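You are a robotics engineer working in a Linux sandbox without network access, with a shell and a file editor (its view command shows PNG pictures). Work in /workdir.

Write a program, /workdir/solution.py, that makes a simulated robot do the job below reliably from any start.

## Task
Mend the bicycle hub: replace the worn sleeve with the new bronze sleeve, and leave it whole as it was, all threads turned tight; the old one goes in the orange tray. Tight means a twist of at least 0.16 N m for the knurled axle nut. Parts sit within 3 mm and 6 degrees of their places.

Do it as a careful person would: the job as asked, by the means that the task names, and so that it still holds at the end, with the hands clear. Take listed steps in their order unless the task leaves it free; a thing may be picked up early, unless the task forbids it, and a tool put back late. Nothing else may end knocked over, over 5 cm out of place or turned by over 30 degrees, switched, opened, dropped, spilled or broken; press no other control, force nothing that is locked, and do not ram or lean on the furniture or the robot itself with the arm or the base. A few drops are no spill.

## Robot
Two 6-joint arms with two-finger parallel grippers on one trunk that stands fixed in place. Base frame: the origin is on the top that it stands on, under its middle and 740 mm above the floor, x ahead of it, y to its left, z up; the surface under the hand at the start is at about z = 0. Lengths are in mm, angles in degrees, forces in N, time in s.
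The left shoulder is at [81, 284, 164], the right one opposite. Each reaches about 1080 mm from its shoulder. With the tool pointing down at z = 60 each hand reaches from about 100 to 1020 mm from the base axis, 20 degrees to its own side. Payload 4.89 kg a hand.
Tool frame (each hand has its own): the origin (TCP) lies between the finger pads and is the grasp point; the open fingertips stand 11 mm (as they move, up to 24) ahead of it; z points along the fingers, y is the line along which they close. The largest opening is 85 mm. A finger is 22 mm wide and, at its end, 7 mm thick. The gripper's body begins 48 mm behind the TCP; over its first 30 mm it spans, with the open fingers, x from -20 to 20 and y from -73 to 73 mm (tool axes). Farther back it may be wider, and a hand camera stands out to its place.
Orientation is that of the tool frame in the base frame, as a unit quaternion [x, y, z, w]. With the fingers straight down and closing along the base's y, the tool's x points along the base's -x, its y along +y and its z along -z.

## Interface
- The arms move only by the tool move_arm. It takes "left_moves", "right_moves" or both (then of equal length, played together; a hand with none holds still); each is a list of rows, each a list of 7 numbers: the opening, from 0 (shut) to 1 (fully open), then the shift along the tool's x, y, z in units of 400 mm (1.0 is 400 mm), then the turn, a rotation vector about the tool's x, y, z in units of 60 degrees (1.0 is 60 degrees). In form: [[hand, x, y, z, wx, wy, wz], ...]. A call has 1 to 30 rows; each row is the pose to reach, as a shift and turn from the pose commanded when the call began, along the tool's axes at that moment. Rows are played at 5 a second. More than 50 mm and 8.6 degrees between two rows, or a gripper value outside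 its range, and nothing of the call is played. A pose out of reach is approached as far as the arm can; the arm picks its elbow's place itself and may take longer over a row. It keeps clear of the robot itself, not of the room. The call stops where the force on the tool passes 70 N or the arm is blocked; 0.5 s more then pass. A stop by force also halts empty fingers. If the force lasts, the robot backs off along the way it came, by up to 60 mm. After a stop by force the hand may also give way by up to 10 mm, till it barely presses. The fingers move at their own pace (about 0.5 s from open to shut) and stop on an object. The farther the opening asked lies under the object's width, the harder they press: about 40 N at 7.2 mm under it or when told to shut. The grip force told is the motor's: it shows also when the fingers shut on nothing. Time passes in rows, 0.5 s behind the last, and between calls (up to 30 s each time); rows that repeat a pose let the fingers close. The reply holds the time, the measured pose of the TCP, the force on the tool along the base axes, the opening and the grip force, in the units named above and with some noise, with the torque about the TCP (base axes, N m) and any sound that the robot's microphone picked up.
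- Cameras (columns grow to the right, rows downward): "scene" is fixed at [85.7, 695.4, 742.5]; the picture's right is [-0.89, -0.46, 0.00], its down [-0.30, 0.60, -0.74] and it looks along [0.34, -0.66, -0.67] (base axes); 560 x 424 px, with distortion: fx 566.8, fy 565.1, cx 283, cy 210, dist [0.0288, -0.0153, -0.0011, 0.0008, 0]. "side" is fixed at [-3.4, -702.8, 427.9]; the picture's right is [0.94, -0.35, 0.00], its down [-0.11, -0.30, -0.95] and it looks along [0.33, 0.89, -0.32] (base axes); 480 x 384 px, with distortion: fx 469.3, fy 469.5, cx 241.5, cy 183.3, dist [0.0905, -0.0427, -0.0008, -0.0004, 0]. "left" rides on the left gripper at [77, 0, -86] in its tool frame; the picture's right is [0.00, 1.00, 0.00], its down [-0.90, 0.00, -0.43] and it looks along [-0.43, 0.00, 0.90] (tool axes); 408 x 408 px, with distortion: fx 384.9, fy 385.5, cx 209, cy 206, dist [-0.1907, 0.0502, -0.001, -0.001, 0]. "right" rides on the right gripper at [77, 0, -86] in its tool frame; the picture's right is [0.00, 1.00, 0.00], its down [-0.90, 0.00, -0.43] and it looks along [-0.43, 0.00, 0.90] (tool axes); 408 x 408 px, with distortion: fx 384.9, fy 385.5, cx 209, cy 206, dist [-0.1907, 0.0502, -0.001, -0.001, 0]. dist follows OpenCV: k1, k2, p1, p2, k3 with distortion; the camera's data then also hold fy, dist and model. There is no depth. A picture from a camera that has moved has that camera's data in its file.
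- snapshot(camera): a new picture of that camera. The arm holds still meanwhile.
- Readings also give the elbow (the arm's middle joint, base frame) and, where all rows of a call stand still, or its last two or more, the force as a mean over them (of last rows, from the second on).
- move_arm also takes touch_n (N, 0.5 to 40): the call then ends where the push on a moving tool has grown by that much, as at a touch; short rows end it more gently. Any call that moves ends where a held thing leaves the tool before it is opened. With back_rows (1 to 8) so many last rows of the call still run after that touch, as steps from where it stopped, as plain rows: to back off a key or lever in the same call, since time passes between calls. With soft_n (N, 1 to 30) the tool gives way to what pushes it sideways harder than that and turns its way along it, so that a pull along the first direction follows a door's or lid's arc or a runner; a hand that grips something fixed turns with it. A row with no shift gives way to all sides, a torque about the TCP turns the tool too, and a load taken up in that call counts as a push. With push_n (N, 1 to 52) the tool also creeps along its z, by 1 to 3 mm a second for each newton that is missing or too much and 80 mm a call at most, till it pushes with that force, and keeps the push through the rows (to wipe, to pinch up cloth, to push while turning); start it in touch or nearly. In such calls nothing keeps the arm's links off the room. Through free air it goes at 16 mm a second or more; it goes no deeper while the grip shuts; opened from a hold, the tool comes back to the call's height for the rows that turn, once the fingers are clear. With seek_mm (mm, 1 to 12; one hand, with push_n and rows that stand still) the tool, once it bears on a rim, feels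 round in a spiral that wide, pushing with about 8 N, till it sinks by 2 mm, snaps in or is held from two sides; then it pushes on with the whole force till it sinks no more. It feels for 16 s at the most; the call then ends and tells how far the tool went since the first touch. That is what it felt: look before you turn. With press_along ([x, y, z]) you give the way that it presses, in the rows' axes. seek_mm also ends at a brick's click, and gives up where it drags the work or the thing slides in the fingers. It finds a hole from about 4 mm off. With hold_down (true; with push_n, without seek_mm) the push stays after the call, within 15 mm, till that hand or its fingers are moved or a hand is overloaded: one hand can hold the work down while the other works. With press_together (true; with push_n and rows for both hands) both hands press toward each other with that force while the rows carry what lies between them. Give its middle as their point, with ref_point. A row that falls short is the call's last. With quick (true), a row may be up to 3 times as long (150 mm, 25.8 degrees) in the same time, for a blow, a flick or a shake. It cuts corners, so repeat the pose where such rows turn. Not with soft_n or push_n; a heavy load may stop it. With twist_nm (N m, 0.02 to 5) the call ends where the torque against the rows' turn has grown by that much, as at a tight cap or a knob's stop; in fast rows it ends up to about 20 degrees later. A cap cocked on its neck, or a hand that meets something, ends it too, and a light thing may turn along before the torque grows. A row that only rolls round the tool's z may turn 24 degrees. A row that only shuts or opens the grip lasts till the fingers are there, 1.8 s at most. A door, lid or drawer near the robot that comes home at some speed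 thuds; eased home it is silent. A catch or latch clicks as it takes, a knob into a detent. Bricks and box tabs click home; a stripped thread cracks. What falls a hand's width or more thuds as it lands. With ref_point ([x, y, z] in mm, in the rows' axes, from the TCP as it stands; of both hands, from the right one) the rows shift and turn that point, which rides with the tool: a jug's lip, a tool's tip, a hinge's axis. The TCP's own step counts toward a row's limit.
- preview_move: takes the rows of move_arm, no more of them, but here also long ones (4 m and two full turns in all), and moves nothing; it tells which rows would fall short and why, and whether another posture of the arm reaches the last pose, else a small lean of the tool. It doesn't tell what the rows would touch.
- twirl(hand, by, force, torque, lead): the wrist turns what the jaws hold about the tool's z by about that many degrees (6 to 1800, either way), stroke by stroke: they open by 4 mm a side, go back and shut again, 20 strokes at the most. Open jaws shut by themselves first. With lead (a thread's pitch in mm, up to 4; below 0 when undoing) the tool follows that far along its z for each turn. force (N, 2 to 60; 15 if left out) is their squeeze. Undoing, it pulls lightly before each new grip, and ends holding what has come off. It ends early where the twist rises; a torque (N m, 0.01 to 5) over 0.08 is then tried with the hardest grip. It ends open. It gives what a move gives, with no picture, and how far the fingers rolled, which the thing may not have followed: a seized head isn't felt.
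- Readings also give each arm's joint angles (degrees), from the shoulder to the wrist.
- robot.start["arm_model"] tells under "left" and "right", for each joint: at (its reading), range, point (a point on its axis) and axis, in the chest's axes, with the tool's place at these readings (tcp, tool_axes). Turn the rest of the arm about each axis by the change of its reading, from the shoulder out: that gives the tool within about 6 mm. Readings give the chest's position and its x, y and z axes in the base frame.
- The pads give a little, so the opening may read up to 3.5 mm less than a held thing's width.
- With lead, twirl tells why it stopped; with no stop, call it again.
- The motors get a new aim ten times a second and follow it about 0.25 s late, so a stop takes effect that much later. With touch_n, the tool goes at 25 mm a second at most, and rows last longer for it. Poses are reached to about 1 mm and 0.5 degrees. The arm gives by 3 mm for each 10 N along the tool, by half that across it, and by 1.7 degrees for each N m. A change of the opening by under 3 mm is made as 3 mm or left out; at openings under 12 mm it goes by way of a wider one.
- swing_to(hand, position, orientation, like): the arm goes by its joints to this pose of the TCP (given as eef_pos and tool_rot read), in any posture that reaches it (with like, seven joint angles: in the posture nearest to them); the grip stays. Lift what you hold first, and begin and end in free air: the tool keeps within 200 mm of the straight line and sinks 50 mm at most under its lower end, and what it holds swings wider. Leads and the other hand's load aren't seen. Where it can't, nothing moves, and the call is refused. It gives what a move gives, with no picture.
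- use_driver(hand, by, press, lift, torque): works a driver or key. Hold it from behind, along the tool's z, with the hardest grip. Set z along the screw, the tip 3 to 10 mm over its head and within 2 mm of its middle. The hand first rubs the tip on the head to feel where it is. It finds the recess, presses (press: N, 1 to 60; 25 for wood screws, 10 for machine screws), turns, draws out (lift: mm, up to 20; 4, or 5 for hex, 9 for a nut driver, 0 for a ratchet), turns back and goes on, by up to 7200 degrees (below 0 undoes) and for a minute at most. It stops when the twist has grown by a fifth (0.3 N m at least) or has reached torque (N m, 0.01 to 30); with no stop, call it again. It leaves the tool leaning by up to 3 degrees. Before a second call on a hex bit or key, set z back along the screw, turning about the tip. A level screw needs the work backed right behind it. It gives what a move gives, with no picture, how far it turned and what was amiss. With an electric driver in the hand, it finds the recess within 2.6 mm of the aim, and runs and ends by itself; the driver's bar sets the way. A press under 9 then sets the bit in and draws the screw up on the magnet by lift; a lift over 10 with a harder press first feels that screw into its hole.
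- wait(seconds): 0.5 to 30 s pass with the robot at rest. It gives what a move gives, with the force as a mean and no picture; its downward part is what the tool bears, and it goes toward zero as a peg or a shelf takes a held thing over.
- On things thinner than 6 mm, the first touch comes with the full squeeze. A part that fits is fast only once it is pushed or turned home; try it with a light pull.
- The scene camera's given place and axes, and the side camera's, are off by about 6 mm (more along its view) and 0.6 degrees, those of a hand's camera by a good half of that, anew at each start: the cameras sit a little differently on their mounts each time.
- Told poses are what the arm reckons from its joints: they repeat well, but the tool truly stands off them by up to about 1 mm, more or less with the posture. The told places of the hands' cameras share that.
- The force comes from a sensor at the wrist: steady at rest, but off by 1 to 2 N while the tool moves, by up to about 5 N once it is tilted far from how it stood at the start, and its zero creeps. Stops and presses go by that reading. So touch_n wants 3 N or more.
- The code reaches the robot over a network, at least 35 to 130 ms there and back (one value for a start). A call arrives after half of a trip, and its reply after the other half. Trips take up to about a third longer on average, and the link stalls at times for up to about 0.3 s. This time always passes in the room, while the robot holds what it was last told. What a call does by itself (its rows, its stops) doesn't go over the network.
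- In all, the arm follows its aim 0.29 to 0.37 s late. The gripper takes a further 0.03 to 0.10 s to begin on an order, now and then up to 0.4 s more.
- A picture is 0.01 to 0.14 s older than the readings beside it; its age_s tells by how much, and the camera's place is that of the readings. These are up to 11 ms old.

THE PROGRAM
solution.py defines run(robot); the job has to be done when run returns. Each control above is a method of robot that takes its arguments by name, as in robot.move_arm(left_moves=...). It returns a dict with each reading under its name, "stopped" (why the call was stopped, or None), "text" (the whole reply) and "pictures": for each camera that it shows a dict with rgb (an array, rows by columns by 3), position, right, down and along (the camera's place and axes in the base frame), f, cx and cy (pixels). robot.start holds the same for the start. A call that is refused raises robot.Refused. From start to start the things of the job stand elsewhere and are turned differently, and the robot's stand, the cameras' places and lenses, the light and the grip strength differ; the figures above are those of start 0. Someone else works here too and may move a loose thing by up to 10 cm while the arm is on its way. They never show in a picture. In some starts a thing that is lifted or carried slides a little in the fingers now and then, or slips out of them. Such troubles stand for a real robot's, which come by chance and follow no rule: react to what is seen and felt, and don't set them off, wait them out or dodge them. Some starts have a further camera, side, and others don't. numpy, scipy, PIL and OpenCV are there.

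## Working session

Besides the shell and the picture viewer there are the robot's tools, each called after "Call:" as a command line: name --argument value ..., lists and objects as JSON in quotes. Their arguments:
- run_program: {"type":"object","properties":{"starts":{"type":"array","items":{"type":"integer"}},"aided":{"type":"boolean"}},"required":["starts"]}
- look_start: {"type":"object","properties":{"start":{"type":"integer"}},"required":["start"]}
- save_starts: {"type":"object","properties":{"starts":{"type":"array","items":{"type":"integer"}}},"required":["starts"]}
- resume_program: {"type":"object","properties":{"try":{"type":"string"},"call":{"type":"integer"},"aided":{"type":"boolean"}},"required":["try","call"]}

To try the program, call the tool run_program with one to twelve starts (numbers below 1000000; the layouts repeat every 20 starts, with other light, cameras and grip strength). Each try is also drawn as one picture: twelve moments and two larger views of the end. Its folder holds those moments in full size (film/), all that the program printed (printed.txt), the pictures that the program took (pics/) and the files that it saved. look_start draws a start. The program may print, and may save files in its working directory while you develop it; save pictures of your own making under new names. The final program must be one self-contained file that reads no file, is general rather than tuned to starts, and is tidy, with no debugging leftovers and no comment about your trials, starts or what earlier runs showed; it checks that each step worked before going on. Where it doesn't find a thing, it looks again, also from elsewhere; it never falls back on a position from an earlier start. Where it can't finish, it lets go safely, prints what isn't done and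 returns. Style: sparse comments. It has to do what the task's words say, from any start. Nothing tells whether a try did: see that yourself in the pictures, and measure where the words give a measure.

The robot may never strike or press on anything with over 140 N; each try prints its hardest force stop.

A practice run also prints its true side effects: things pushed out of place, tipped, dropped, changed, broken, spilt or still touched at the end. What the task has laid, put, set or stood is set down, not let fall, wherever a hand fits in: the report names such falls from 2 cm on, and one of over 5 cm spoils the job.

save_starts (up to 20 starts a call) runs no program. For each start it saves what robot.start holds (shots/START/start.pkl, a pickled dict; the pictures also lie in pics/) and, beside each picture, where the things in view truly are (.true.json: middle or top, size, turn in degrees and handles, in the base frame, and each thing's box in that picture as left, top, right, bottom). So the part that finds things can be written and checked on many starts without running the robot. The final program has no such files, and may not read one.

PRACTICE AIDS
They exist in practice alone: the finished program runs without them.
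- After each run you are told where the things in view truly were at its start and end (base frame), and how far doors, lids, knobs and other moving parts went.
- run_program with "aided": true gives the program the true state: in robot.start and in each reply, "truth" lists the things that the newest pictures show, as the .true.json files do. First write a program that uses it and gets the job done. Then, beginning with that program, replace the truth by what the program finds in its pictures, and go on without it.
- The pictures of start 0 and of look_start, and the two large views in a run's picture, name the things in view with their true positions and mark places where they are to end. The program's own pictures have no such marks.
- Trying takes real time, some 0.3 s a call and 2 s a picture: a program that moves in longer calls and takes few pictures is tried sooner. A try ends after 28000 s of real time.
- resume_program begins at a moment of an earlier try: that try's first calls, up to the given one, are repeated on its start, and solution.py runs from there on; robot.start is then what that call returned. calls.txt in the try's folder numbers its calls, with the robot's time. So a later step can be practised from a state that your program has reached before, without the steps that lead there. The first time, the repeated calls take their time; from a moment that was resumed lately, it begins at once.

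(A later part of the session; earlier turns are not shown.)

```bash
cd /workdir && sed -n 1,360p src/g_job.py
```

```text
Hold = namedtuple('Hold', 'part width offset axis angle')
NADIR = 25.6
STAND_OFF = 45.0
SURVEY = [(290, 260), (480, 100), (290, -10), (250, -230)]
OUTSKIRTS = [(330, 560), (560, 400), (540, -260), (60, 170), (40, -170), (100, 700), (330, -440)]


def stances(hold):
    """Ways to put a held part on the table, the best first: (cost, tool pitch, TCP height, tilt of the part)."""
    shape, found = hold.part.shape, []
    tilts = [(0, 0), (7, 0.1), (14, 0.25), (180, 4)]
    tilts += [(50, 1), (60, 1.1), (70, 1.3)] if shape.radius > 1.5 * shape.height else [(90, 2)]
    hand = hand_model(round(hold.width))
    for tilt, cost in tilts:
        pitch = hold.angle - np.copysign(tilt, hold.angle)
        rot = DOWN * turn(Y * pitch)
        if abs(pitch) < 61:
            resting = shape.rest_height(rot.apply(hold.axis)) - rot.apply(hold.offset)[2]
            fall = max((hand[:, 3] - rot.apply(hand[:, :3])[:, 2]).max() + 0.5 - resting, 0)
            if fall < 4:
                found.append((cost + fall / 10 + abs(pitch) / 200, pitch, resting + fall, tilt))
    return sorted(found)


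def holds(part):
    """Ways to hold a part, each with a cost: along its axis, or across it at an angle."""
    found = [(0.0, Hold(part, part.width, Z * part.above, -Z, 0))]
    middle, half, width = part.waist
    for angle in np.outer([15, 25, 35, 45, 55, 65, 90, 115, 125, 135, 145, 180], [1, -1]).ravel():
        axis = turn(-Y * angle).apply(-Z)
        for along in (0, -6.5, 6.5) if half > 15 else (0,):
            for depth, aside in [(d, a) for d in (12, 8, 5, 3) for a in (0, 3, -3, 6, -6)]:
                offset = X * aside + Z * (fingertip(width) - depth) - axis * (middle + along)
                hold = Hold(part, width, offset, axis, angle)
                skin = offset + part.shape.skin @ frame(axis).T
                on_pad = (np.abs(skin[:, 0]) < 13) & (skin[:, 2] < fingertip(width) + 2)
                if (np.abs(skin[on_pad, 1]) > width / 2 + 1.5).any() or skin[:, 2].min() < -40:
                    continue
                ways = stances(hold)
                if ways:
                    found.append((1 + ways[0][0] + 2 / depth + abs(aside) / 25, hold))
    return found


class Mechanic:
    def __init__(self, robot):
        self.robot = robot
        self.arm, self.idle_arm = Arm(robot, 'left'), Arm(robot, 'right')
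        self.parts = make_parts()
        self.bench = Bench(self.parts, [self.arm.base, self.idle_arm.base])
        self.camera_error = np.zeros(6)
        self.held = None
        self.last_seen = {}
        self.put_down_yaw = {}
        self.inspections = 0

    # Moving

    def gaps(self, poses, width, skip=(), in_transit=False):
        """Free space round the hand at each pose; negative where it would meet something."""
        spheres = hand_model(round(width))
        if in_transit and self.held:
            load = self.held.offset + self.held.part.shape.skin @ frame(self.held.axis).T
            spheres = np.concatenate([spheres, np.insert(load, 3, 0, axis=1)])
        points = np.array([[*(pos + rot.apply(spheres[:, :3])), *self.arm.wrist_joints(pos, rot)[0]]
                           for pos, rot in poses])
        radii = np.append(spheres[:, 3], [62] * 5)
        gaps = self.bench.distance(points, skip)
        if in_transit and self.bench.hub is not None:
            column = np.maximum(norm((points - self.bench.hub)[..., :2], axis=-1) - 25, points[..., 2] - AXLE_TOP - 4)
            gaps = np.minimum(gaps, np.minimum(column, points[..., 2] - 10))
        return np.where(points[..., 2] < radii, -1, gaps - radii).min(axis=1)

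    def move(self, action):
        """Run a move, watching what the hand holds. False if it met something on the way."""
        for _ in range(3):
            arrived = action()
            if self.held and abs(self.arm.width - self.held.width) > 5:
                part = self.held.part
                self.last_seen[part], self.held = self.arm.tcp, None
                raise Slipped(f'the {part.name} slipped out of the fingers')
            if arrived or 'force' in (self.arm.stopped or ''):
                return arrived
        return False

    def line(self, pos, step=25.0, **options):
        if not self.move(lambda: self.arm.line(pos, step, **options)):
            raise Blocked('the hand was stopped on its way')

    def touches(self, pos, step, force):
        return not self.move(lambda: self.arm.line(pos, step, touch_n=force))

    def travel(self, pos, rot):
        """Go up as far as the things in between demand, across, and gently down."""
        arm = self.arm
        for height in np.arange(max(arm.pos[2], pos[2], 0 if self.held else 120), 560, 6):
            start, end = (at(arm.pos, height), arm.rot), (at(pos, height), rot)
            if self.gaps([start] + arm.arc(start, end, 20), arm.width, in_transit=True).min() > 11:
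                break
        if height > arm.pos[2] + 0.5:
            self.line(at(arm.pos, height), 20)
        if not self.move(lambda: arm.follow(arm.arc((arm.pos, arm.rot), (at(pos, height), rot), 30))):
            raise Blocked('the hand was stopped on its way')
        clear = max(pos[2], 210 + (self.held.offset[2] if self.held else 0))
        if height > clear + 0.5:
            self.line(at(pos, clear), 20)
        if arm.pos[2] > pos[2] + 0.5:
            self.line(pos, 10, touch_n=10)

    def release(self):
        self.arm.jaws(self.held.width + 16)
        self.held = None
        self.line(self.arm.pos - self.arm.rot.apply(Z) * STAND_OFF, 10)

    def back_off(self):
        if not self.held and self.arm.width > 5:
            self.arm.jaws(self.arm.width + 10)
        self.arm.line(at(self.arm.pos, np.clip(self.arm.pos[2] + 70, 215, 500)), 12)

    def park_idle_arm(self):
        arm = self.idle_arm
        arm.line(at(arm.pos, 430))
        if not arm.follow(arm.arc((arm.pos, arm.rot), (arm.base + [40, -495, 430], orient(-100)))):
            raise GiveUp('the right arm could not move aside')

    # Seeing

    def snap(self):
        arm = self.arm
        picture = self.robot.snapshot(camera=arm.side)['pictures'][arm.side]
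        return View(picture, self.camera_error, arm.tool, arm.tcp, arm.width, self.held is not None)

    def look(self, target, distance, pitch=0.0, yaw=0.0, skip=()):
        """A view of the target from about this pitch and yaw of the tool; None if there is no free place."""
        options = sorted((abs(y) / 60 + abs(p - pitch) / 20, yaw + y, p)
                         for y in range(-165, 181, 15) for p in {pitch, 0.0, NADIR, -18.0, 40.0})
        refused = 0
        for _, y, p in options:
            rot = orient(y) * turn(Y * p)
            along = rot.apply(CAMERA_ALONG)
            pos = target - along * distance - rot.apply(CAMERA_AT)
            sight = target - np.outer(np.arange(30, distance - 40, 10), along)
            if (self.arm.suits(pos, rot) and self.bench.distance(sight, skip).min() > 10
                    and self.gaps([(pos + Z * up, rot) for up in (0, 50, 100)], 85).min() > 15):
                if self.arm.reaches([(pos + Z * 60, rot), (pos, rot)]):
                    if self.arm.width < 80:
                        self.travel(self.arm.pos, self.arm.rot)
                        self.arm.jaws(85)
                    self.travel(pos, rot)
                    return self.snap()
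                refused += 1
                if refused > 25:
                    break
        return None

    def overviews(self, places, distance=560.0, yaw=0.0):
        for place in places:
            view = self.look(at(place, 0), distance, NADIR, yaw)
            if view:
                yield view

    def calibrate(self, guess):
        """Look at the hub from all round to learn both its axis and how the camera sits on the hand."""
        views = []
        for *offset, yaw in [(40, -60, 290, 0), (-30, 60, 290, 0), (0, 0, 200, 90), (0, 0, 200, -170),
                             (0, 0, 200, -90), (0, 0, 200, 0)]:
            if self.arm.reaches([(guess + offset, orient(yaw))]):
                self.travel(guess + offset, orient(yaw))
                views.append(self.snap())
        if len(views) < 4:
            return []
        middle = guess + Z * STACK_MIDDLE
        centres = lattice(middle - [20, 20, 0], middle + [20, 20, 0], 1.0)
        pixels = [view.project(centres[scores(STACK, [view], centres, Z, 0.7).argmax()] + Z * 40) for view in views]
        spread = np.array([10, 10, 2.5, 2.5, 4.5, 0.35, 0.35, 0.35])

        def misfit(x):
            return np.concatenate([x / spread] + [view.project(middle + at(x, 40), view.pose(x[2:])) - pixel
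                                                  for view, pixel in zip(views, pixels)])

        rough = least_squares(misfit, np.zeros(8), loss='soft_l1').x
        fit = rough + align(STACK, views, lambda x: (middle + at(rough + x, 0), Z, (rough + x)[2:]), spread)
        for view in views:
            view.correct(fit[2:])
        if sighting(STACK, views, middle + at(fit, 0), Z).quality < 0.25:
            return []
        self.bench.hub, self.camera_error = guess + at(fit, 0), fit[2:]
        return views

    def survey(self):
        bench = self.bench
        self.line(at(self.arm.pos, 450))
        views, close = [], []
        for places, yaw in ((SURVEY, 0), (SURVEY + OUTSKIRTS[:3], -60)):
            views += self.overviews(places, yaw=yaw)
            for guess in [] if close else bench.hub_guesses(views):
                close = close or self.calibrate(guess)
            if close:
                for view in views:
                    view.correct(self.camera_error)
                    bench.note_table(view)
                bench.note_holder(views + close)
                if bench.note_tray(views) & bench.note_leaflet():
                    break
        if not close or bench.tray is None:
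            raise GiveUp('the tray was not found' if close else 'the hub was not found')
        for part in self.parts[:-1]:
            part.centre = at(bench.hub, part.home)
        new = self.parts[-1]
        found = leaders([seen for view in views for seen in self.candidates(new, view)], 1)
        if found and found[0].axis[2] > 0.99:
            new.centre = found[0].centre
        else:
            self.last_seen[new] = bench.hub
            self.locate(new)

    def find_tray(self):
        places = [self.bench.tray.centre] * 2 + SURVEY
        for k, place in enumerate(places):
            if self.bench.note_tray(self.overviews([place], 420 if k == 0 else 560)):
                return
        raise GiveUp('the tray was not found')

    def resting_poses(self, part, views, places, slack, step):
        """The likeliest ways in which the part stands or lies at these places, or sits on the axle."""
        bench, shape = self.bench, part.shape
        fixed = [other for other in self.parts if not bench.on_axle(other)]
        found = []
        for axis in resting_axes(part, step):
            centres = places * [1, 1, 0] + np.outer(bench.floor(places) + shape.rest_height(axis), Z)
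            centres = centres[bench.distance(centres, fixed) > 3]
            if len(centres):
                found += best_places(shape, views, centres, axis, slack)
        found = [polish(shape, views, s.centre, s.axis, 1.5 * slack, True) for s in leaders(found, 8)]
        if len(places) and norm((places - bench.hub)[:, :2], axis=1).min() < 40:
            centres = bench.hub + np.outer(np.arange(part.home - 1, AXLE_TOP + shape.height / 2 + 3, 0.5), Z)
            seen = leaders(best_places(shape, views, centres, Z, 0.7, 25), 1)[0]
            found.append(polish(shape, views, seen.centre, Z, 1, True))
        return [seen for seen in found if self.plausible(part, views, seen)]

    def leaning_poses(self, part, views, middle, reach, slack):
        """The likeliest poses of any tilt near middle, propped on whatever is there."""
        shape, bench = part.shape, self.bench
        centres = lattice(middle - reach, middle + reach, 1.7 * slack)
        gap = np.minimum(bench.distance(centres), centres[:, 2])
        centres = centres[(gap > -6) & (gap < shape.radius + 6) & (centres[:, 2] > shape.rest_height(Z) * 0.7)]
        if not len(centres):
            return []
        found = [s for axis in any_axes(part) for s in best_places(shape, views, centres, axis, slack)]
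        found = [polish(shape, views, s.centre, s.axis, 3, False) for s in leaders(found, 14)]
        return [seen for seen in found if self.plausible(part, views, seen)]

    def plausible(self, part, views, seen):
        """Whether a sighting has the part's colour and stands clear of the table, the holder and the hub."""
        points = seen.centre + part.shape.skin @ frame(seen.axis).T
        loose = [other for other in self.parts if not self.bench.on_axle(other)]
        gap = min(self.bench.distance(points, loose).min(), points[:, 2].min())
        return seen.quality > 0.1 and gap > -4.5 and has_colour(part, views, seen)

    def candidates(self, part, view):
        """Where the part may be in a view from afar."""
        bench = self.bench
        bench.note_table(view)
        places = lattice(at(view.eye, 0) - [420, 420, 0], at(view.eye, 0) + [420, 420, 0], 3.5)
        places = places[view.shows(places + Z * 10) & bench.on_table(places)]
        window = np.ones((int(part.shape.radius * view.f / view.eye[2]) * 2 + 1,) * 2)
        busy = cv2.dilate(np.hypot(view.gx, view.gy).max(axis=2), window)
        places = places[view.lookup(busy, places + Z * 10) > 3 * EDGE_FLOOR]
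        for share in np.arange(0, 0.5, 0.05):
            sight = places + Z * 20 + (view.eye - places) * share
            places = places[bench.leaflet_distance(sight) > 0]
        found = self.resting_poses(part, [view], places, 2.0, 20) if len(places) else []
        found = [s for s in found if bench.loose_distance(s.centre) > 0 or part.hues]
        return leaders(found, 3, apart=25, turned=180)

    def guesses(self, part):
        """Places worth a closer look: near where the part was last, round the hub, then farther and farther."""
        hub, last = self.bench.hub, self.last_seen[part]
        others = sorted(SURVEY + OUTSKIRTS, key=lambda place: norm(place - last[:2]))
        for yaw in (0, -90):
            for view in self.overviews([last], 430, yaw):
                yield from self.candidates(part, view)
            if yaw or norm((last - hub)[:2]) < 130:
                views = [self.look(hub + Z * 85, 330, yaw=y + yaw / 2, skip=self.parts) for y in (80, -40, -160)]
                views = [view for view in views if view]
                if views:
                    found = self.leaning_poses(part, views, hub + Z * 95, np.array([85, 95, 90]), 2.5)
                    yield from leaders(found, 2, apart=25, turned=180)
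            for view in self.overviews(others, yaw=yaw):
                yield from self.candidates(part, view)

    def inspect(self, part, guess):
        """Look closely from two sides; take the pose if it is this part rather than another."""
        self.inspections += 1
        distance = 165 + 1.2 * max(part.shape.height, 2 * part.shape.radius)
        views = [self.look(guess.centre, distance, yaw=y + 35 * (self.inspections % 3), skip=self.parts)
                 for y in (-130, -20)]
        views = [view for view in views if view]
        if not views:
            return False
        places = lattice(guess.centre - [20, 20, 0], guess.centre + [20, 20, 0], 2.0)
        found = self.resting_poses(part, views, places, 1.2, 12)
        if not found or max(found).quality < 0.5:
            leaning = self.leaning_poses(part, views, guess.centre, 16, 1.5)
            found += [s._replace(score=0.85 * s.score) for s in leaning]
        if not found or max(found).quality < 0.18:
            return False
        best = max(found)
        places = lattice(best.centre - [8, 8, 0], best.centre + [8, 8, 0], 2.0)
        for rival in self.parts:
            if rival is not part and not self.bench.on_axle(rival) and best.centre[2] < 50:
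                other = max(self.resting_poses(rival, views, places, 1.2, 20), default=best)
                if other.score > best.score and other.quality > 0.8 * best.quality:
                    return False
        part.centre, part.axis = best.centre, best.axis * (-1 if part.two_way and best.axis[2] < 0 else 1)
        return True

    def locate(self, part):
        tried = []
        for guess in self.guesses(part):
            if sum(norm(guess.centre - place) < 15 for place in tried) < 2:
                tried.append(guess.centre)
                if self.inspect(part, guess):
                    return
        raise GiveUp(f'the {part.name} was not found')

    def lose_track(self, part):
        self.last_seen[part], part.centre = part.centre, None

    def confirm(self, part):
        """Check from close by that the part is as believed; its centre as seen now, or None."""
        views = [self.snap()]
        seen = polish(part.shape, views, part.centre, part.axis, 7, True)
        upright = abs(part.axis[2]) > 0.99
        if upright and not part.two_way and not self.bench.on_axle(part):
            if polish(part.shape, views, seen.centre, -part.axis, 5, True).score > seen.score:
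                return None
        if seen.quality > (0.25 if upright else 0.1) and has_colour(part, views, seen):
            return seen.centre if upright or norm(seen.centre - part.centre) > 2.5 else part.centre
        return None

    def gauge(self):
        """Measure how the held part sits in the fingers."""
        arm, hold, views = self.arm, self.held, [self.snap()]
        shape, tool = hold.part.shape, arm.tool
        centres = arm.tcp + tool.apply(hold.offset + lattice((-5, 0, -3), (5, 0, 13), 0.7))
        _, _, centre, axis = max(s for pitch in (0, -4, 4, -8, 8) for s in best_places(
            shape, views, centres, (tool * turn(Y * pitch)).apply(hold.axis), 0.4))

        def place(x):
            return centre + tool.apply(x[:3]), turn(tool.apply(Y) * x[3]).apply(axis), None

        seen = sighting(shape, views, *place(align(shape, views, place, np.array([2, 1, 2, 2.0])))[:2])
        if seen.quality > 0.2:
            self.held = hold._replace(offset=tool.inv().apply(seen.centre - arm.tcp), axis=tool.inv().apply(seen.axis))

    # Handling

    def plan_grip(self, part):
```

```bash
cd /workdir && sed -n 360,700p src/g_job.py; cat dv.py show.py src/k_const.py
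```

```text
    def plan_grip(self, part):
        """The best free and reachable way to take hold of the part as it lies: (hold, TCP, rotation)."""
        if self.bench.on_axle(part):
            return holds(part)[0][1], at(self.bench.hub, part.centre[2] + part.above), orient(0)
        usual, options = self.put_down_yaw.get(part, 0), []
        ways = holds(part)
        for axis in (part.axis, -part.axis) if part.two_way else (part.axis,):
            for spin in np.arange(0, 360, 15) + (bearing(axis) if abs(axis[2]) < 0.99 else 0):
                facing = Rot.from_matrix(frame(axis)) * orient(spin)
                rots = {angle: facing * turn(Y * angle) for angle in {hold.angle for _, hold in ways}}
                for cost, hold in ways:
                    tool = rots[hold.angle].as_matrix()
                    if -tool[2, 2] > 0.48 and (abs(tool[2, 1]) < 0.3 or hold.angle == 0):
                        cost += (1 + tool[2, 2]) / 2 + abs(tool[2, 1]) + abs(wrap(bearing(-tool[:, 0]) - usual)) / 900
                        options.append((cost, hold, part.centre - tool @ hold.offset, rots[hold.angle]))
        options.sort(key=lambda option: option[0])
        refused = []
        for margin, limit in ((12, 1), (1, np.inf)):
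            for cost, hold, pos, rot in options:
                if cost > limit or len(refused) > 30:
                    break
                if any((rot * other.inv()).magnitude() < 0.01 for other in refused) or not self.arm.suits(pos, rot):
                    continue
                if self.grip_is_free(hold, pos, rot, margin):
                    above = pos - rot.apply(Z) * STAND_OFF
                    if self.arm.reaches([(above + Z * 100, rot), (above, rot), (pos, rot), (pos + Z * 100, rot)]):
                        return hold, pos, rot
                    refused.append(rot)
        raise GiveUp(f'the {part.name} lies where the hand cannot take it')

    def grip_is_free(self, hold, pos, rot, margin):
        hand = hand_model(round(hold.width))
        if (pos[2] + rot.apply(hand[:, :3])[:, 2] - hand[:, 3]).min() < 1:
            return False
        skip = [] if hold.angle else [hold.part]
        back = -rot.apply(Z)
        way = [pos + back * d for d in (0, 12, 25)] + [pos + back * STAND_OFF + Z * up for up in (0, 40, 90)]
        return (self.gaps([(pos, rot)], hold.width + 4, skip).min() > margin
                and self.gaps([(p, rot) for p in way], min(hold.width + 16, 85), skip).min() > margin
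                and self.gaps([(pos + Z * up, rot) for up in (15, 40, 80)], hold.width, [hold.part]).min() > margin)

    def pick(self, part):
        """Try once to take hold of the part."""
        if part.centre is None:
            self.locate(part)
        arm = self.arm
        hold, pos, rot = self.plan_grip(part)
        back = -rot.apply(Z)
        arm.opening = min(hold.width + 16, 85)
        self.travel(pos + back * STAND_OFF, rot)
        centre = self.confirm(part)
        if centre is None:
            return self.lose_track(part)
        if not self.bench.on_axle(part) and norm(centre - part.centre) > 0.1:
            pos, part.centre = pos + centre - part.centre, centre
            self.line(pos + back * STAND_OFF)
        met = self.touches(pos, 5, 8) and norm(arm.pos - pos) > 2.5
        if not met:
            arm.jaws(0)
        self.lose_track(part)
        if met or abs(arm.width - hold.width) > 4:
            arm.jaws(hold.width + 16)
            return self.line(pos + back * STAND_OFF, 10)
        self.held = hold._replace(width=arm.width)
        return None

    def plan_place(self, spots):
        """A free and reachable pose in which to let go of the held part: (TCP, rotation, tilt of the part)."""
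        hold, refused = self.held, 0
        for _, pitch, height, tilt in stances(hold):
            for spot in spots:
                options = []
                for yaw in range(-180, 180, 15):
                    rot = orient(yaw) * turn(Y * pitch)
                    pos = at(spot - rot.apply(hold.offset), spot[2] + height)
                    back = -rot.apply(Z) * STAND_OFF
                    poses = [(p, rot) for p in (pos, pos + Z * 50, pos + back, pos + back + Z * 60)]
                    if tilt > 80:
                        poses += self.next_grips(spot, yaw, hold.angle, tilt)
                    if all(self.arm.suits(*pose) for pose in poses):
                        gap = self.gaps(poses, min(hold.width + 16, 85)).min()
                        options.append((abs(yaw) / 20 - min(gap, 30), yaw, gap, poses))
                for _, _, gap, poses in sorted(options)[:3]:
                    if gap > 6 and refused < 30:
                        if self.arm.reaches([(poses[0][0] + Z * 120, poses[0][1]), *poses[:3]]):
                            return *poses[0], tilt
                        refused += 1
        raise GiveUp(f'there is no place to put the {hold.part.name} down')

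    @staticmethod
    def next_grips(spot, yaw, angle, tilt):
        """Roughly where the hand must be to turn a part on further from where it is about to be laid."""
        return [(spot + Z * 32, orient(yaw) * turn(Y * (-np.copysign(45, angle) if tilt == 90 else 50)))]

    def set_down(self, spots=None):
        """Put the held part down, as near upright as the grip allows."""
        hold, part, arm = self.held, self.held.part, self.arm
        pos, rot, tilt = self.plan_place(spots or self.bench.free_spots(part))
        self.travel(pos + Z * 30, rot)
        if spots and not self.tray_is_below():
            raise Blocked('the tray has been moved')
        self.touches(pos - Z * 8, 3, 4)
        if arm.pos[2] > pos[2] + 17:
            self.bench.avoided.append(Box(at(pos, 20), 0, (40, 40, 20)))
            raise Blocked('something stands where the part was to go')
        self.release()
        centre = pos + rot.apply(hold.offset)
        if hold.angle == 0:
            part.centre, part.axis = centre, Z
            self.put_down_yaw[part] = yaw_and_lean(rot)[0]
        else:
            self.last_seen[part] = centre

    def tray_is_below(self):
        view, tray = self.snap(), self.bench.tray
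        floor = at(tray.centre, 4) + turn(Z * tray.yaw).apply(lattice((-40, -50, 0), (40, 50, 0), 5))
        return is_green(view.lookup(view.hsv, floor[view.shows(floor)])).mean() < 0.1

    def fetch(self, part):
        """End holding the part upright by its top, standing it up first if need be."""
        for _ in range(10):
            if not self.held:
                self.pick(part)
            if self.held and self.held.angle == 0:
                return
            if self.held:
                self.set_down()
        raise GiveUp(f'the {part.name} could not be picked up')

    # The steps of the job

    def pulls_free(self):
        arm = self.arm
        self.line(arm.pos, hold=1)
        start, force = arm.pos, arm.force[2]
        self.line(start + Z * 3, 1.5, hold=2)
        if force - arm.force[2] < 4:
            return True
        self.line(start)
        return False

    def regrip(self, wrist, height):
        """Open, wind the wrist to this angle, and grip the nut again with the TCP at this height."""
        arm, hold, self.held = self.arm, self.held, None
        arm.jaws(hold.width + 13)
        self.last_seen[hold.part] = at(self.bench.hub, height)
        arm.roll(arm.wrist - wrist)
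        if norm(arm.pos - at(self.bench.hub, height)) > 0.3:
            self.line(at(self.bench.hub, height), 4)
        arm.jaws(0)
        if abs(arm.width - hold.part.width) > 4:
            raise Slipped('the nut is no longer on the axle')
        self.held = hold._replace(offset=Z * hold.part.above, axis=-Z)

    def unscrew(self, nut):
        arm = self.arm
        self.fetch(nut)
        for stroke in range(14):
            if stroke > 3 or arm.pos[2] > nut.home + nut.above + 3 or norm((arm.pos - self.bench.hub)[:2]) > 5:
                if self.pulls_free():
                    self.line(arm.pos + Z * 12, 4)
                    arm.roll(arm.wrist)
                    return
            self.regrip(-165, arm.pos[2])
            self.move(lambda: arm.roll(arm.wrist - 165, (arm.wrist - 165) / 360 * PITCH))
        raise GiveUp('the nut does not come off')

    def take_off(self, part):
        if part.centre is None and not self.held:
            self.locate(part)
            if part.tilt < 5 and part.centre[2] < part.shape.height and self.bench.distance(part.centre, [part]) > 60:
                return
        if part is self.parts[0]:
            self.unscrew(part)
        else:
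            self.fetch(part)
        self.set_down()

    def discard(self, part):
        for _ in range(4):
            if self.held:
                self.set_down()
            if part.centre is None:
                self.locate(part)
            self.find_tray()
            if self.bench.in_tray(part.centre):
                return
            self.fetch(part)
            self.set_down([at(self.bench.tray.centre, 4)])
            if self.confirm(part) is None:
                self.lose_track(part)
        raise GiveUp('the worn sleeve did not stay in the tray')

    def aim(self, height):
        """The pose that puts the held part upright on the hub's axis, with its centre at this height."""
        hold, rot = self.held, orient(0)
        if angle_between(hold.axis, -Z) > 1.5:
            rot = rot * turn(swing(hold.axis, -Z))
        return at(self.bench.hub, height) - rot.apply(hold.offset), rot

    def bring_over_axle(self, part):
        self.fetch(part)
        self.travel(*self.aim(AXLE_TOP + 17 + part.shape.height / 2))
        self.gauge()
        pose = self.aim(AXLE_TOP + 8 + part.shape.height / 2)
        if not self.move(lambda: self.arm.follow(self.arm.arc((self.arm.pos, self.arm.rot), pose, 5))):
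            raise Blocked('the hand was stopped above the axle')

    def held_height(self):
        return (self.arm.tcp + self.arm.tool.apply(self.held.offset))[2]

    def is_seated(self, part):
        """Judge from just above the hub whether the part sits in its place."""
        views = [self.snap()]
        home = at(self.bench.hub, part.home)
        centres = home + np.outer(np.arange(-2, 12, 0.25), Z)
        seen = polish(part.shape, views, centres[scores(part.shape, views, centres, Z, 0.3).argmax()], Z, 1, True)
        part.centre, part.axis = seen.centre, Z
        return seen.quality > 0.25 and norm(seen.centre - home) < 2.5 and has_colour(part, views, seen)

    def slide_on(self, part):
        arm = self.arm
        if part.centre is None and not self.held:
            self.locate(part)
            if self.bench.on_axle(part) and abs(part.centre[2] - part.home) < 1.5:
                return
        self.bring_over_axle(part)
        for attempt in range(6):
            self.touches(arm.pos + Z * (part.home - 4 - self.held_height()), 3, 6)
            if self.held_height() > part.home + 2:
                self.gauge()
            if self.held_height() < part.home + 2.5:
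                break
            self.move(lambda: arm.line(arm.pos, hold=2, push_n=8, seek_mm=3 + attempt // 2) or True)
        else:
            self.line(arm.pos + Z * (AXLE_TOP + 15 + part.shape.height / 2 - self.held_height()), 5)
            self.set_down()
            raise Blocked(f'the {part.name} does not go onto the axle')
        self.release()
        if not self.is_seated(part):
            self.lose_track(part)
            raise Slipped(f'the {part.name} does not sit in its place')

    def start_thread(self, nut):
        arm = self.arm
        self.bring_over_axle(nut)
        for press in (1.2, 1.8, 2.4):
            self.line(arm.pos + Z * (AXLE_TOP + 5 + nut.shape.height / 2 - self.held_height()), 4)
            self.move(lambda: arm.roll(arm.wrist - 168))
            self.gauge()
            centre = arm.pos + arm.rot.apply(self.held.offset)
            self.line(arm.pos + at(self.bench.hub - centre, 0))
            self.touches(arm.pos - Z * 13, 1.5, 4)
            self.line(arm.pos - Z * press)
            height = self.held_height()
            shift = arm.rot.inv().apply(self.bench.hub - arm.pos) * [1, 1, 0]
            arm.roll(336, 336 / 360 * PITCH, twist_nm=0.12, ref_point=shift.tolist())
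            if not self.pulls_free():
                return height - PITCH
        self.line(arm.pos + Z * 15, 4)
        self.set_down()
        raise Blocked('the nut does not catch the thread')

    def screw_on(self, nut):
        arm = self.arm
        height = self.start_thread(nut) + nut.above
        lowest = nut.home + nut.above
        for _ in range(12):
            self.regrip(165, max(height, lowest))
            height -= 330 / 360 * PITCH
            near = height < lowest + 1.5
            if not arm.roll(300 if near else 330, 330 / 360 * PITCH, 10 if near else 23.5, twist_nm=0.09):
                if self.tighten(lowest):
                    break
        else:
            raise GiveUp('the nut does not come tight')
        self.release()
        if not self.is_seated(nut):
            raise GiveUp('the nut is tight but not in its place')

    def tighten(self, height):
        """Turn the nut in small steps until it resists with the twist wanted; False if it still runs freely."""
        arm = self.arm
        self.regrip(60, arm.pos[2])
        arm.line(arm.pos, hold=2)
        slack = arm.twist
        for step in range(40):
            arm.roll(3)
            twist = arm.twist - slack
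            if twist > TIGHT:
                return True
            if step > 8 and twist < 0.07:
                break
        return False

    def persist(self, step, part):
        for _ in range(8):
            try:
                return step(part)
            except (Slipped, Blocked) as trouble:
                print(f'{trouble}; trying again')
                self.back_off()
        raise GiveUp(f'too much trouble with the {part.name}')

    def let_go(self):
        """Put down whatever is still held, and take the hand clear."""
        try:
            if self.held:
                self.set_down()
        except (GiveUp, Slipped, Blocked):
            if self.held:
                self.arm.line(at(self.arm.pos, 20), 4, touch_n=5)
                self.arm.jaws(self.held.width + 16)
        self.arm.line(at(self.arm.pos, max(self.arm.pos[2], 330)), 15)


def run(robot):
    mechanic = Mechanic(robot)
    nut, sprocket, bearing, shell, worn, new = mechanic.parts
    steps = [(f'take off the {part.name}', mechanic.take_off, part) for part in (nut, sprocket, bearing, shell)]
    steps += [('put the worn sleeve in the tray', mechanic.discard, worn)]
    steps += [(f'fit the {part.name}', mechanic.slide_on, part) for part in (new, shell, bearing, sprocket)]
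    steps += [('screw the axle nut on tight', mechanic.screw_on, nut)]
    try:
        mechanic.park_idle_arm()
        mechanic.survey()
        while steps:
            mechanic.persist(*steps[0][1:])
            steps.pop(0)
        print('The hub is mended and the worn sleeve is in the tray.')
    except (GiveUp, Slipped, Blocked, robot.Refused) as reason:
        print(f'Stopped: {reason}. Not done: ' + '; '.join(step[0] for step in steps) + '.')
    mechanic.let_go()
import sys,pickle,cv2,numpy as np,glob
for f in ('a_head','b_arm','c_shape','d_view','e_find','k_const'): exec(open(f'/workdir/src/{f}.py').read())
from show import sheet,load
KEY={'knurled axle nut':'nut','sprocket':'sprocket','sealed bearing':'bearing','hub shell':'shell','worn sleeve':'sleeve','bronze sleeve':'sleeve'}
def mk(e,holding=False,err=np.zeros(6)): return View(e['pic'],err,Rot.from_quat(e['quat']),e['p'],e['w'],holding)
def tr(e,n):
    for t in e['truth']:
        if t['name']==n: return t
def draw(v,fits,crop=None,z=3,mask=False):
    im=v.rgb[:,:,::-1].copy()
    if mask: im[v.valid==0]=im[v.valid==0]//2+np.uint8([90,0,90])
    im=cv2.resize(im,None,fx=z,fy=z,interpolation=cv2.INTER_CUBIC)
    for sh,c,a in fits:
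        if sh is None: continue
        p,n,l=v.edges(sh,c,a,2.)
        for u in v.project(c+p): cv2.circle(im,tuple(np.int32(((u+.5)*z-.5)*16)),16 if z>1 else 4,(0,0,255),-1,cv2.LINE_AA,4)
    if crop:
        u=(v.project(fits[0][1])*z).astype(int); r=crop
        im=cv2.copyMakeBorder(im,r,r,r,r,0); u=np.clip(u,0,np.array(v.size)*z); im=im[u[1]:u[1]+2*r,u[0]:u[0]+2*r]
    return im
def grid(c,r,s,rz=0):
    a=np.arange(-r,r+.01,s); b=np.arange(-rz,rz+.01,s)
    return c+np.stack(np.meshgrid(a,a,b),-1).reshape(-1,3)
RUNS=sorted(r.split('/')[-2] for r in glob.glob('/workdir/runs/0*/log.pkl') if r.split('/')[-2][:3] in('009','010','011'))
def calib(L,guess):
    vs=[mk(e) for e in L if e['tag']=='calib']
    c=at(guess,STACK_Z)
    # coarse: per-view shifts
    obs=[]
    for v in vs:
        G=grid(c,14,1.); s=scores(STACK,[v],G,Z,.7); obs.append(v.project(G[s.argmax()]+Z*40))
    spread=np.array([10,10,2.5,2.5,4.5,.35,.35,.35])
    x0=least_squares(lambda x:np.r_[x/spread,np.concatenate([v.project(c+at(x,40),v.pose(x[2:]))-o for v,o in zip(vs,obs)])],np.zeros(8),loss='soft_l1').x
    x=x0+align(STACK,vs,lambda x:(c+at(x0+x,0),Z,(x0+x)[2:]),spread)
    for v in vs: v.correct(x[2:])
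    return c+at(x,0),x[2:],vs
import pickle,cv2,numpy as np,sys
def sheet(items,out='tmp/a.png',cols=4,sc=1.):
    ims=[]
    for im,t in items:
        im=np.ascontiguousarray(im)
        if sc!=1: im=cv2.resize(im,None,fx=sc,fy=sc,interpolation=cv2.INTER_CUBIC if sc>1 else cv2.INTER_AREA)
        cv2.putText(im,t,(4,14),0,.5,(0,255,255),1); ims.append(im)
    h=max(i.shape[0] for i in ims); w=max(i.shape[1] for i in ims)
    ims=[cv2.copyMakeBorder(i,0,h-i.shape[0],0,w-i.shape[1],0) for i in ims]
    while len(ims)%cols: ims.append(ims[0]*0)
    cv2.imwrite(out,np.vstack([np.hstack(ims[i:i+cols]) for i in range(0,len(ims),cols)]))
def load(r): return pickle.load(open(f'runs/{r}/log.pkl','rb'))
PARTS = dict(zip(['knurled axle nut','sprocket','sealed bearing','hub shell','worn sleeve','bronze sleeve'], make_parts()))
STACK_Z = STACK_MIDDLE
```

```bash
cd /workdir && cat exp7.py | head -60; ls runs | tail -20; ls runs/011_start0 | head; cat runs/010_start*/printed.txt | head -20
```

```text
import pickle, sys, traceback
LOG = []
PARTS = {'knurled axle nut': (27, 140, 15, 26), 'sprocket': (29, 119, 20, 32.5), 'sealed bearing': (31, 107, 12, 28.5),
    'hub shell': (42, 42, 68, 80.5), 'worn sleeve': (33, 54, 36, 49.5), 'bronze sleeve': (33, 54, 36, 49.5)}
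def run(robot):
    out = sys.stdout; sys.stdout = open('log.txt', 'w')
    try: job(robot)
    except Exception as e: traceback.print_exc(file=sys.stdout); print(repr(e)[:200], file=out)
    finally: pickle.dump(LOG, open('log.pkl', 'wb')); sys.stdout.close(); sys.stdout = out

def job(robot):
    L = Arm(robot, 'left'); R = Arm(robot, 'right')
    T = {t['name']: t for t in robot.start['truth']}
    rng = np.random.default_rng(int(L.tcp[0] * 10))
    def shot(tag, A=L):
        r = robot.snapshot(camera=A.side)
        LOG.append(dict(tag=tag, pic=r['pictures'][A.side], p=A.tcp, quat=A.tool.as_quat(), w=A.width, truth=r['truth'], lp=L.tcp, lquat=L.tool.as_quat()))
        for t in r['truth']: T[t['name']] = t
    def go(A, p, rot, tag=''):
        ok = A.follow(A.arc((A.pos, A.rot), (np.array(p, float), rot)))
        print(tag, A.side, ok, A.stopped, np.round(p), 'err', np.round(A.tcp - p, 1), np.round((A.tool * rot.inv()).as_rotvec(degrees=True), 1), 'q6', A.wrist, round(A.wrist_for(A.pos, A.rot)), A.width)
        return ok
    show = abs(T['hub shell']['centre'][0] - 300) + abs(T['hub shell']['centre'][1] - 97) < 3
    R.line(at(R.pos, 430)); L.line(at(L.pos, 430))
    park = lambda: go(R, [102, -915, 430], orient(-100), 'park')
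    park()
    for t, yw, pt in (((290, 250, 0), 0, -25.6), ((290, 0, 0), 0, -25.6), ((250, -220, 0), -70, -8)):
        rot = orient(yw, heading(yw + 90) * -pt); go(L, L.viewpoint(np.array(t), 560, rot), rot); shot('survey')
    h = at(T['hub shell']['centre'], 0)
    for d, y in (((40, -60, 290), 0), ((-30, 60, 290), 0), ((0, 0, 200), 90), ((0, 0, 200), -170), ((0, 0, 200), -90), ((0, 0, 200), 0)):
        go(L, h + d, orient(y), 'calib'); shot('calib')
    def grab_axle(name):
        w, seat, H, g = PARTS[name]
        L.line(at(L.pos, max(L.pos[2], 230))); go(L, at(h, 230), orient(0)); L.jaws(w + 16); shot('stack ' + name)
        L.line(at(h, seat + g + 20)); L.line(at(h, seat + g), step=5, touch_n=8); L.jaws(0); shot('ref ' + name)
    def tumble(name, k):
        w, seat, H, g = PARTS[name]
        L.line(at(L.pos, 149 + g + 15), step=20)
        if show and L.width > 10:
            L.line(at(L.pos, 330)); th = -55; Hh = np.array([400., -60, 430]); d = heading(th)
            go(L, Hh, orient(th + 180, heading(th - 90) * 90), 'show'); print('x', L.tool.apply(X))
            c = Hh + d * (g - H / 2)
            rot = orient(th + 90); go(R, [400, -500, 520], rot); go(R, c + d * 25 + Z * 75, rot); shot('side ' + name, R)
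            R.line(R.pos + d * 200); rot = orient(th + 90, heading(th + 90) * 90)
            go(R, Hh + d * 200, rot); R.line(Hh + d * (g + 45)); shot('under ' + name, R)
            R.line(Hh + d * (g + 45) - rot.apply(X) * 70); shot('under2 ' + name, R)
            R.line(Hh + d * 200); go(R, [400, -500, 520], orient(0)); park()
            go(L, Hh, orient(0))
        q = h + [[60, 150, 0], [110, -90, 0], [-30, -130, 0], [130, 60, 0], [20, 230, 0]][k]
        for _ in range(20):
            a = rng.uniform(110, 230); ang = rng.choice([45, 60, 72]); rot = orient(a + 180, heading(a - 90) * ang)
            if L.reaches([(at(q, 300), rot), (at(q, 230), rot)]): break
        L.line(at(L.pos, 300)); go(L, at(q, 300), rot); L.line(at(q, 300 - 70 * 1.0 if ang > 50 else 170), touch_n=8); L.jaws(85); L.line(at(q, 320))
        go(L, at(q, 320), orient(0)); robot.wait(seconds=4); shot('lost ' + name)
        for t in robot.snapshot(camera='scene')['truth']: T[t['name']] = t
        print('DROP', name, ang, T[name])
        q = at(T[name]['centre'], 0)
        for z, y in ((290, -30), (200, -30), (200, -120)):
            if L.reaches([(at(q, z), orient(y))]) and (z > 280 or q[0] < T['hub leaflet']['centre'][0] - 130): go(L, at(q, z), orient(y)); shot('tipped ' + name)
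        L.line(at(L.pos, 300))
010_start11
010_start12
010_start2
010_start3
010_start4
010_start5
010_start6
010_start7
010_start8
010_start9
011_start2
011_start23
011_start25
011_start3
011_start4
011_start43
011_start45
011_start5
011_start7
011_start9
Refused('the rows must be a list of 1 to 30 entries')
RuntimeError("tipped {'name': 'knurled axle nut', 'centre': [450.0, 99.0, 8.0], 'size': [27.0, 27.0, 15.0], 'yaw': 80.0, 'tilt': 180, 'foot_top_z': [0.0, 15.0]}")
Refused('the rows must be a list of 1 to 30 entries')
RuntimeError('unreachable')
Refused('the rows must be a list of 1 to 30 entries')
RuntimeError('unreachable')
Refused('the rows must be a list of 1 to 30 entries')
Refused('the rows must be a list of 1 to 30 entries')
RuntimeError("tipped {'name': 'hub shell', 'centre': [250.0, 153.0, 130.0], 'size': [55.0, 55.0, 68.0], 'yaw': -92.0, 'tilt': 34, 'foot_top_z': [83.0, 177.0]}")
Refused('the rows must be a list of 1 to 30 entries')
Refused('the rows must be a list of 1 to 30 entries')
Refused('the rows must be a list of 1 to 30 entries')ls: cannot access 'runs/011_start0': No such file or directory
```

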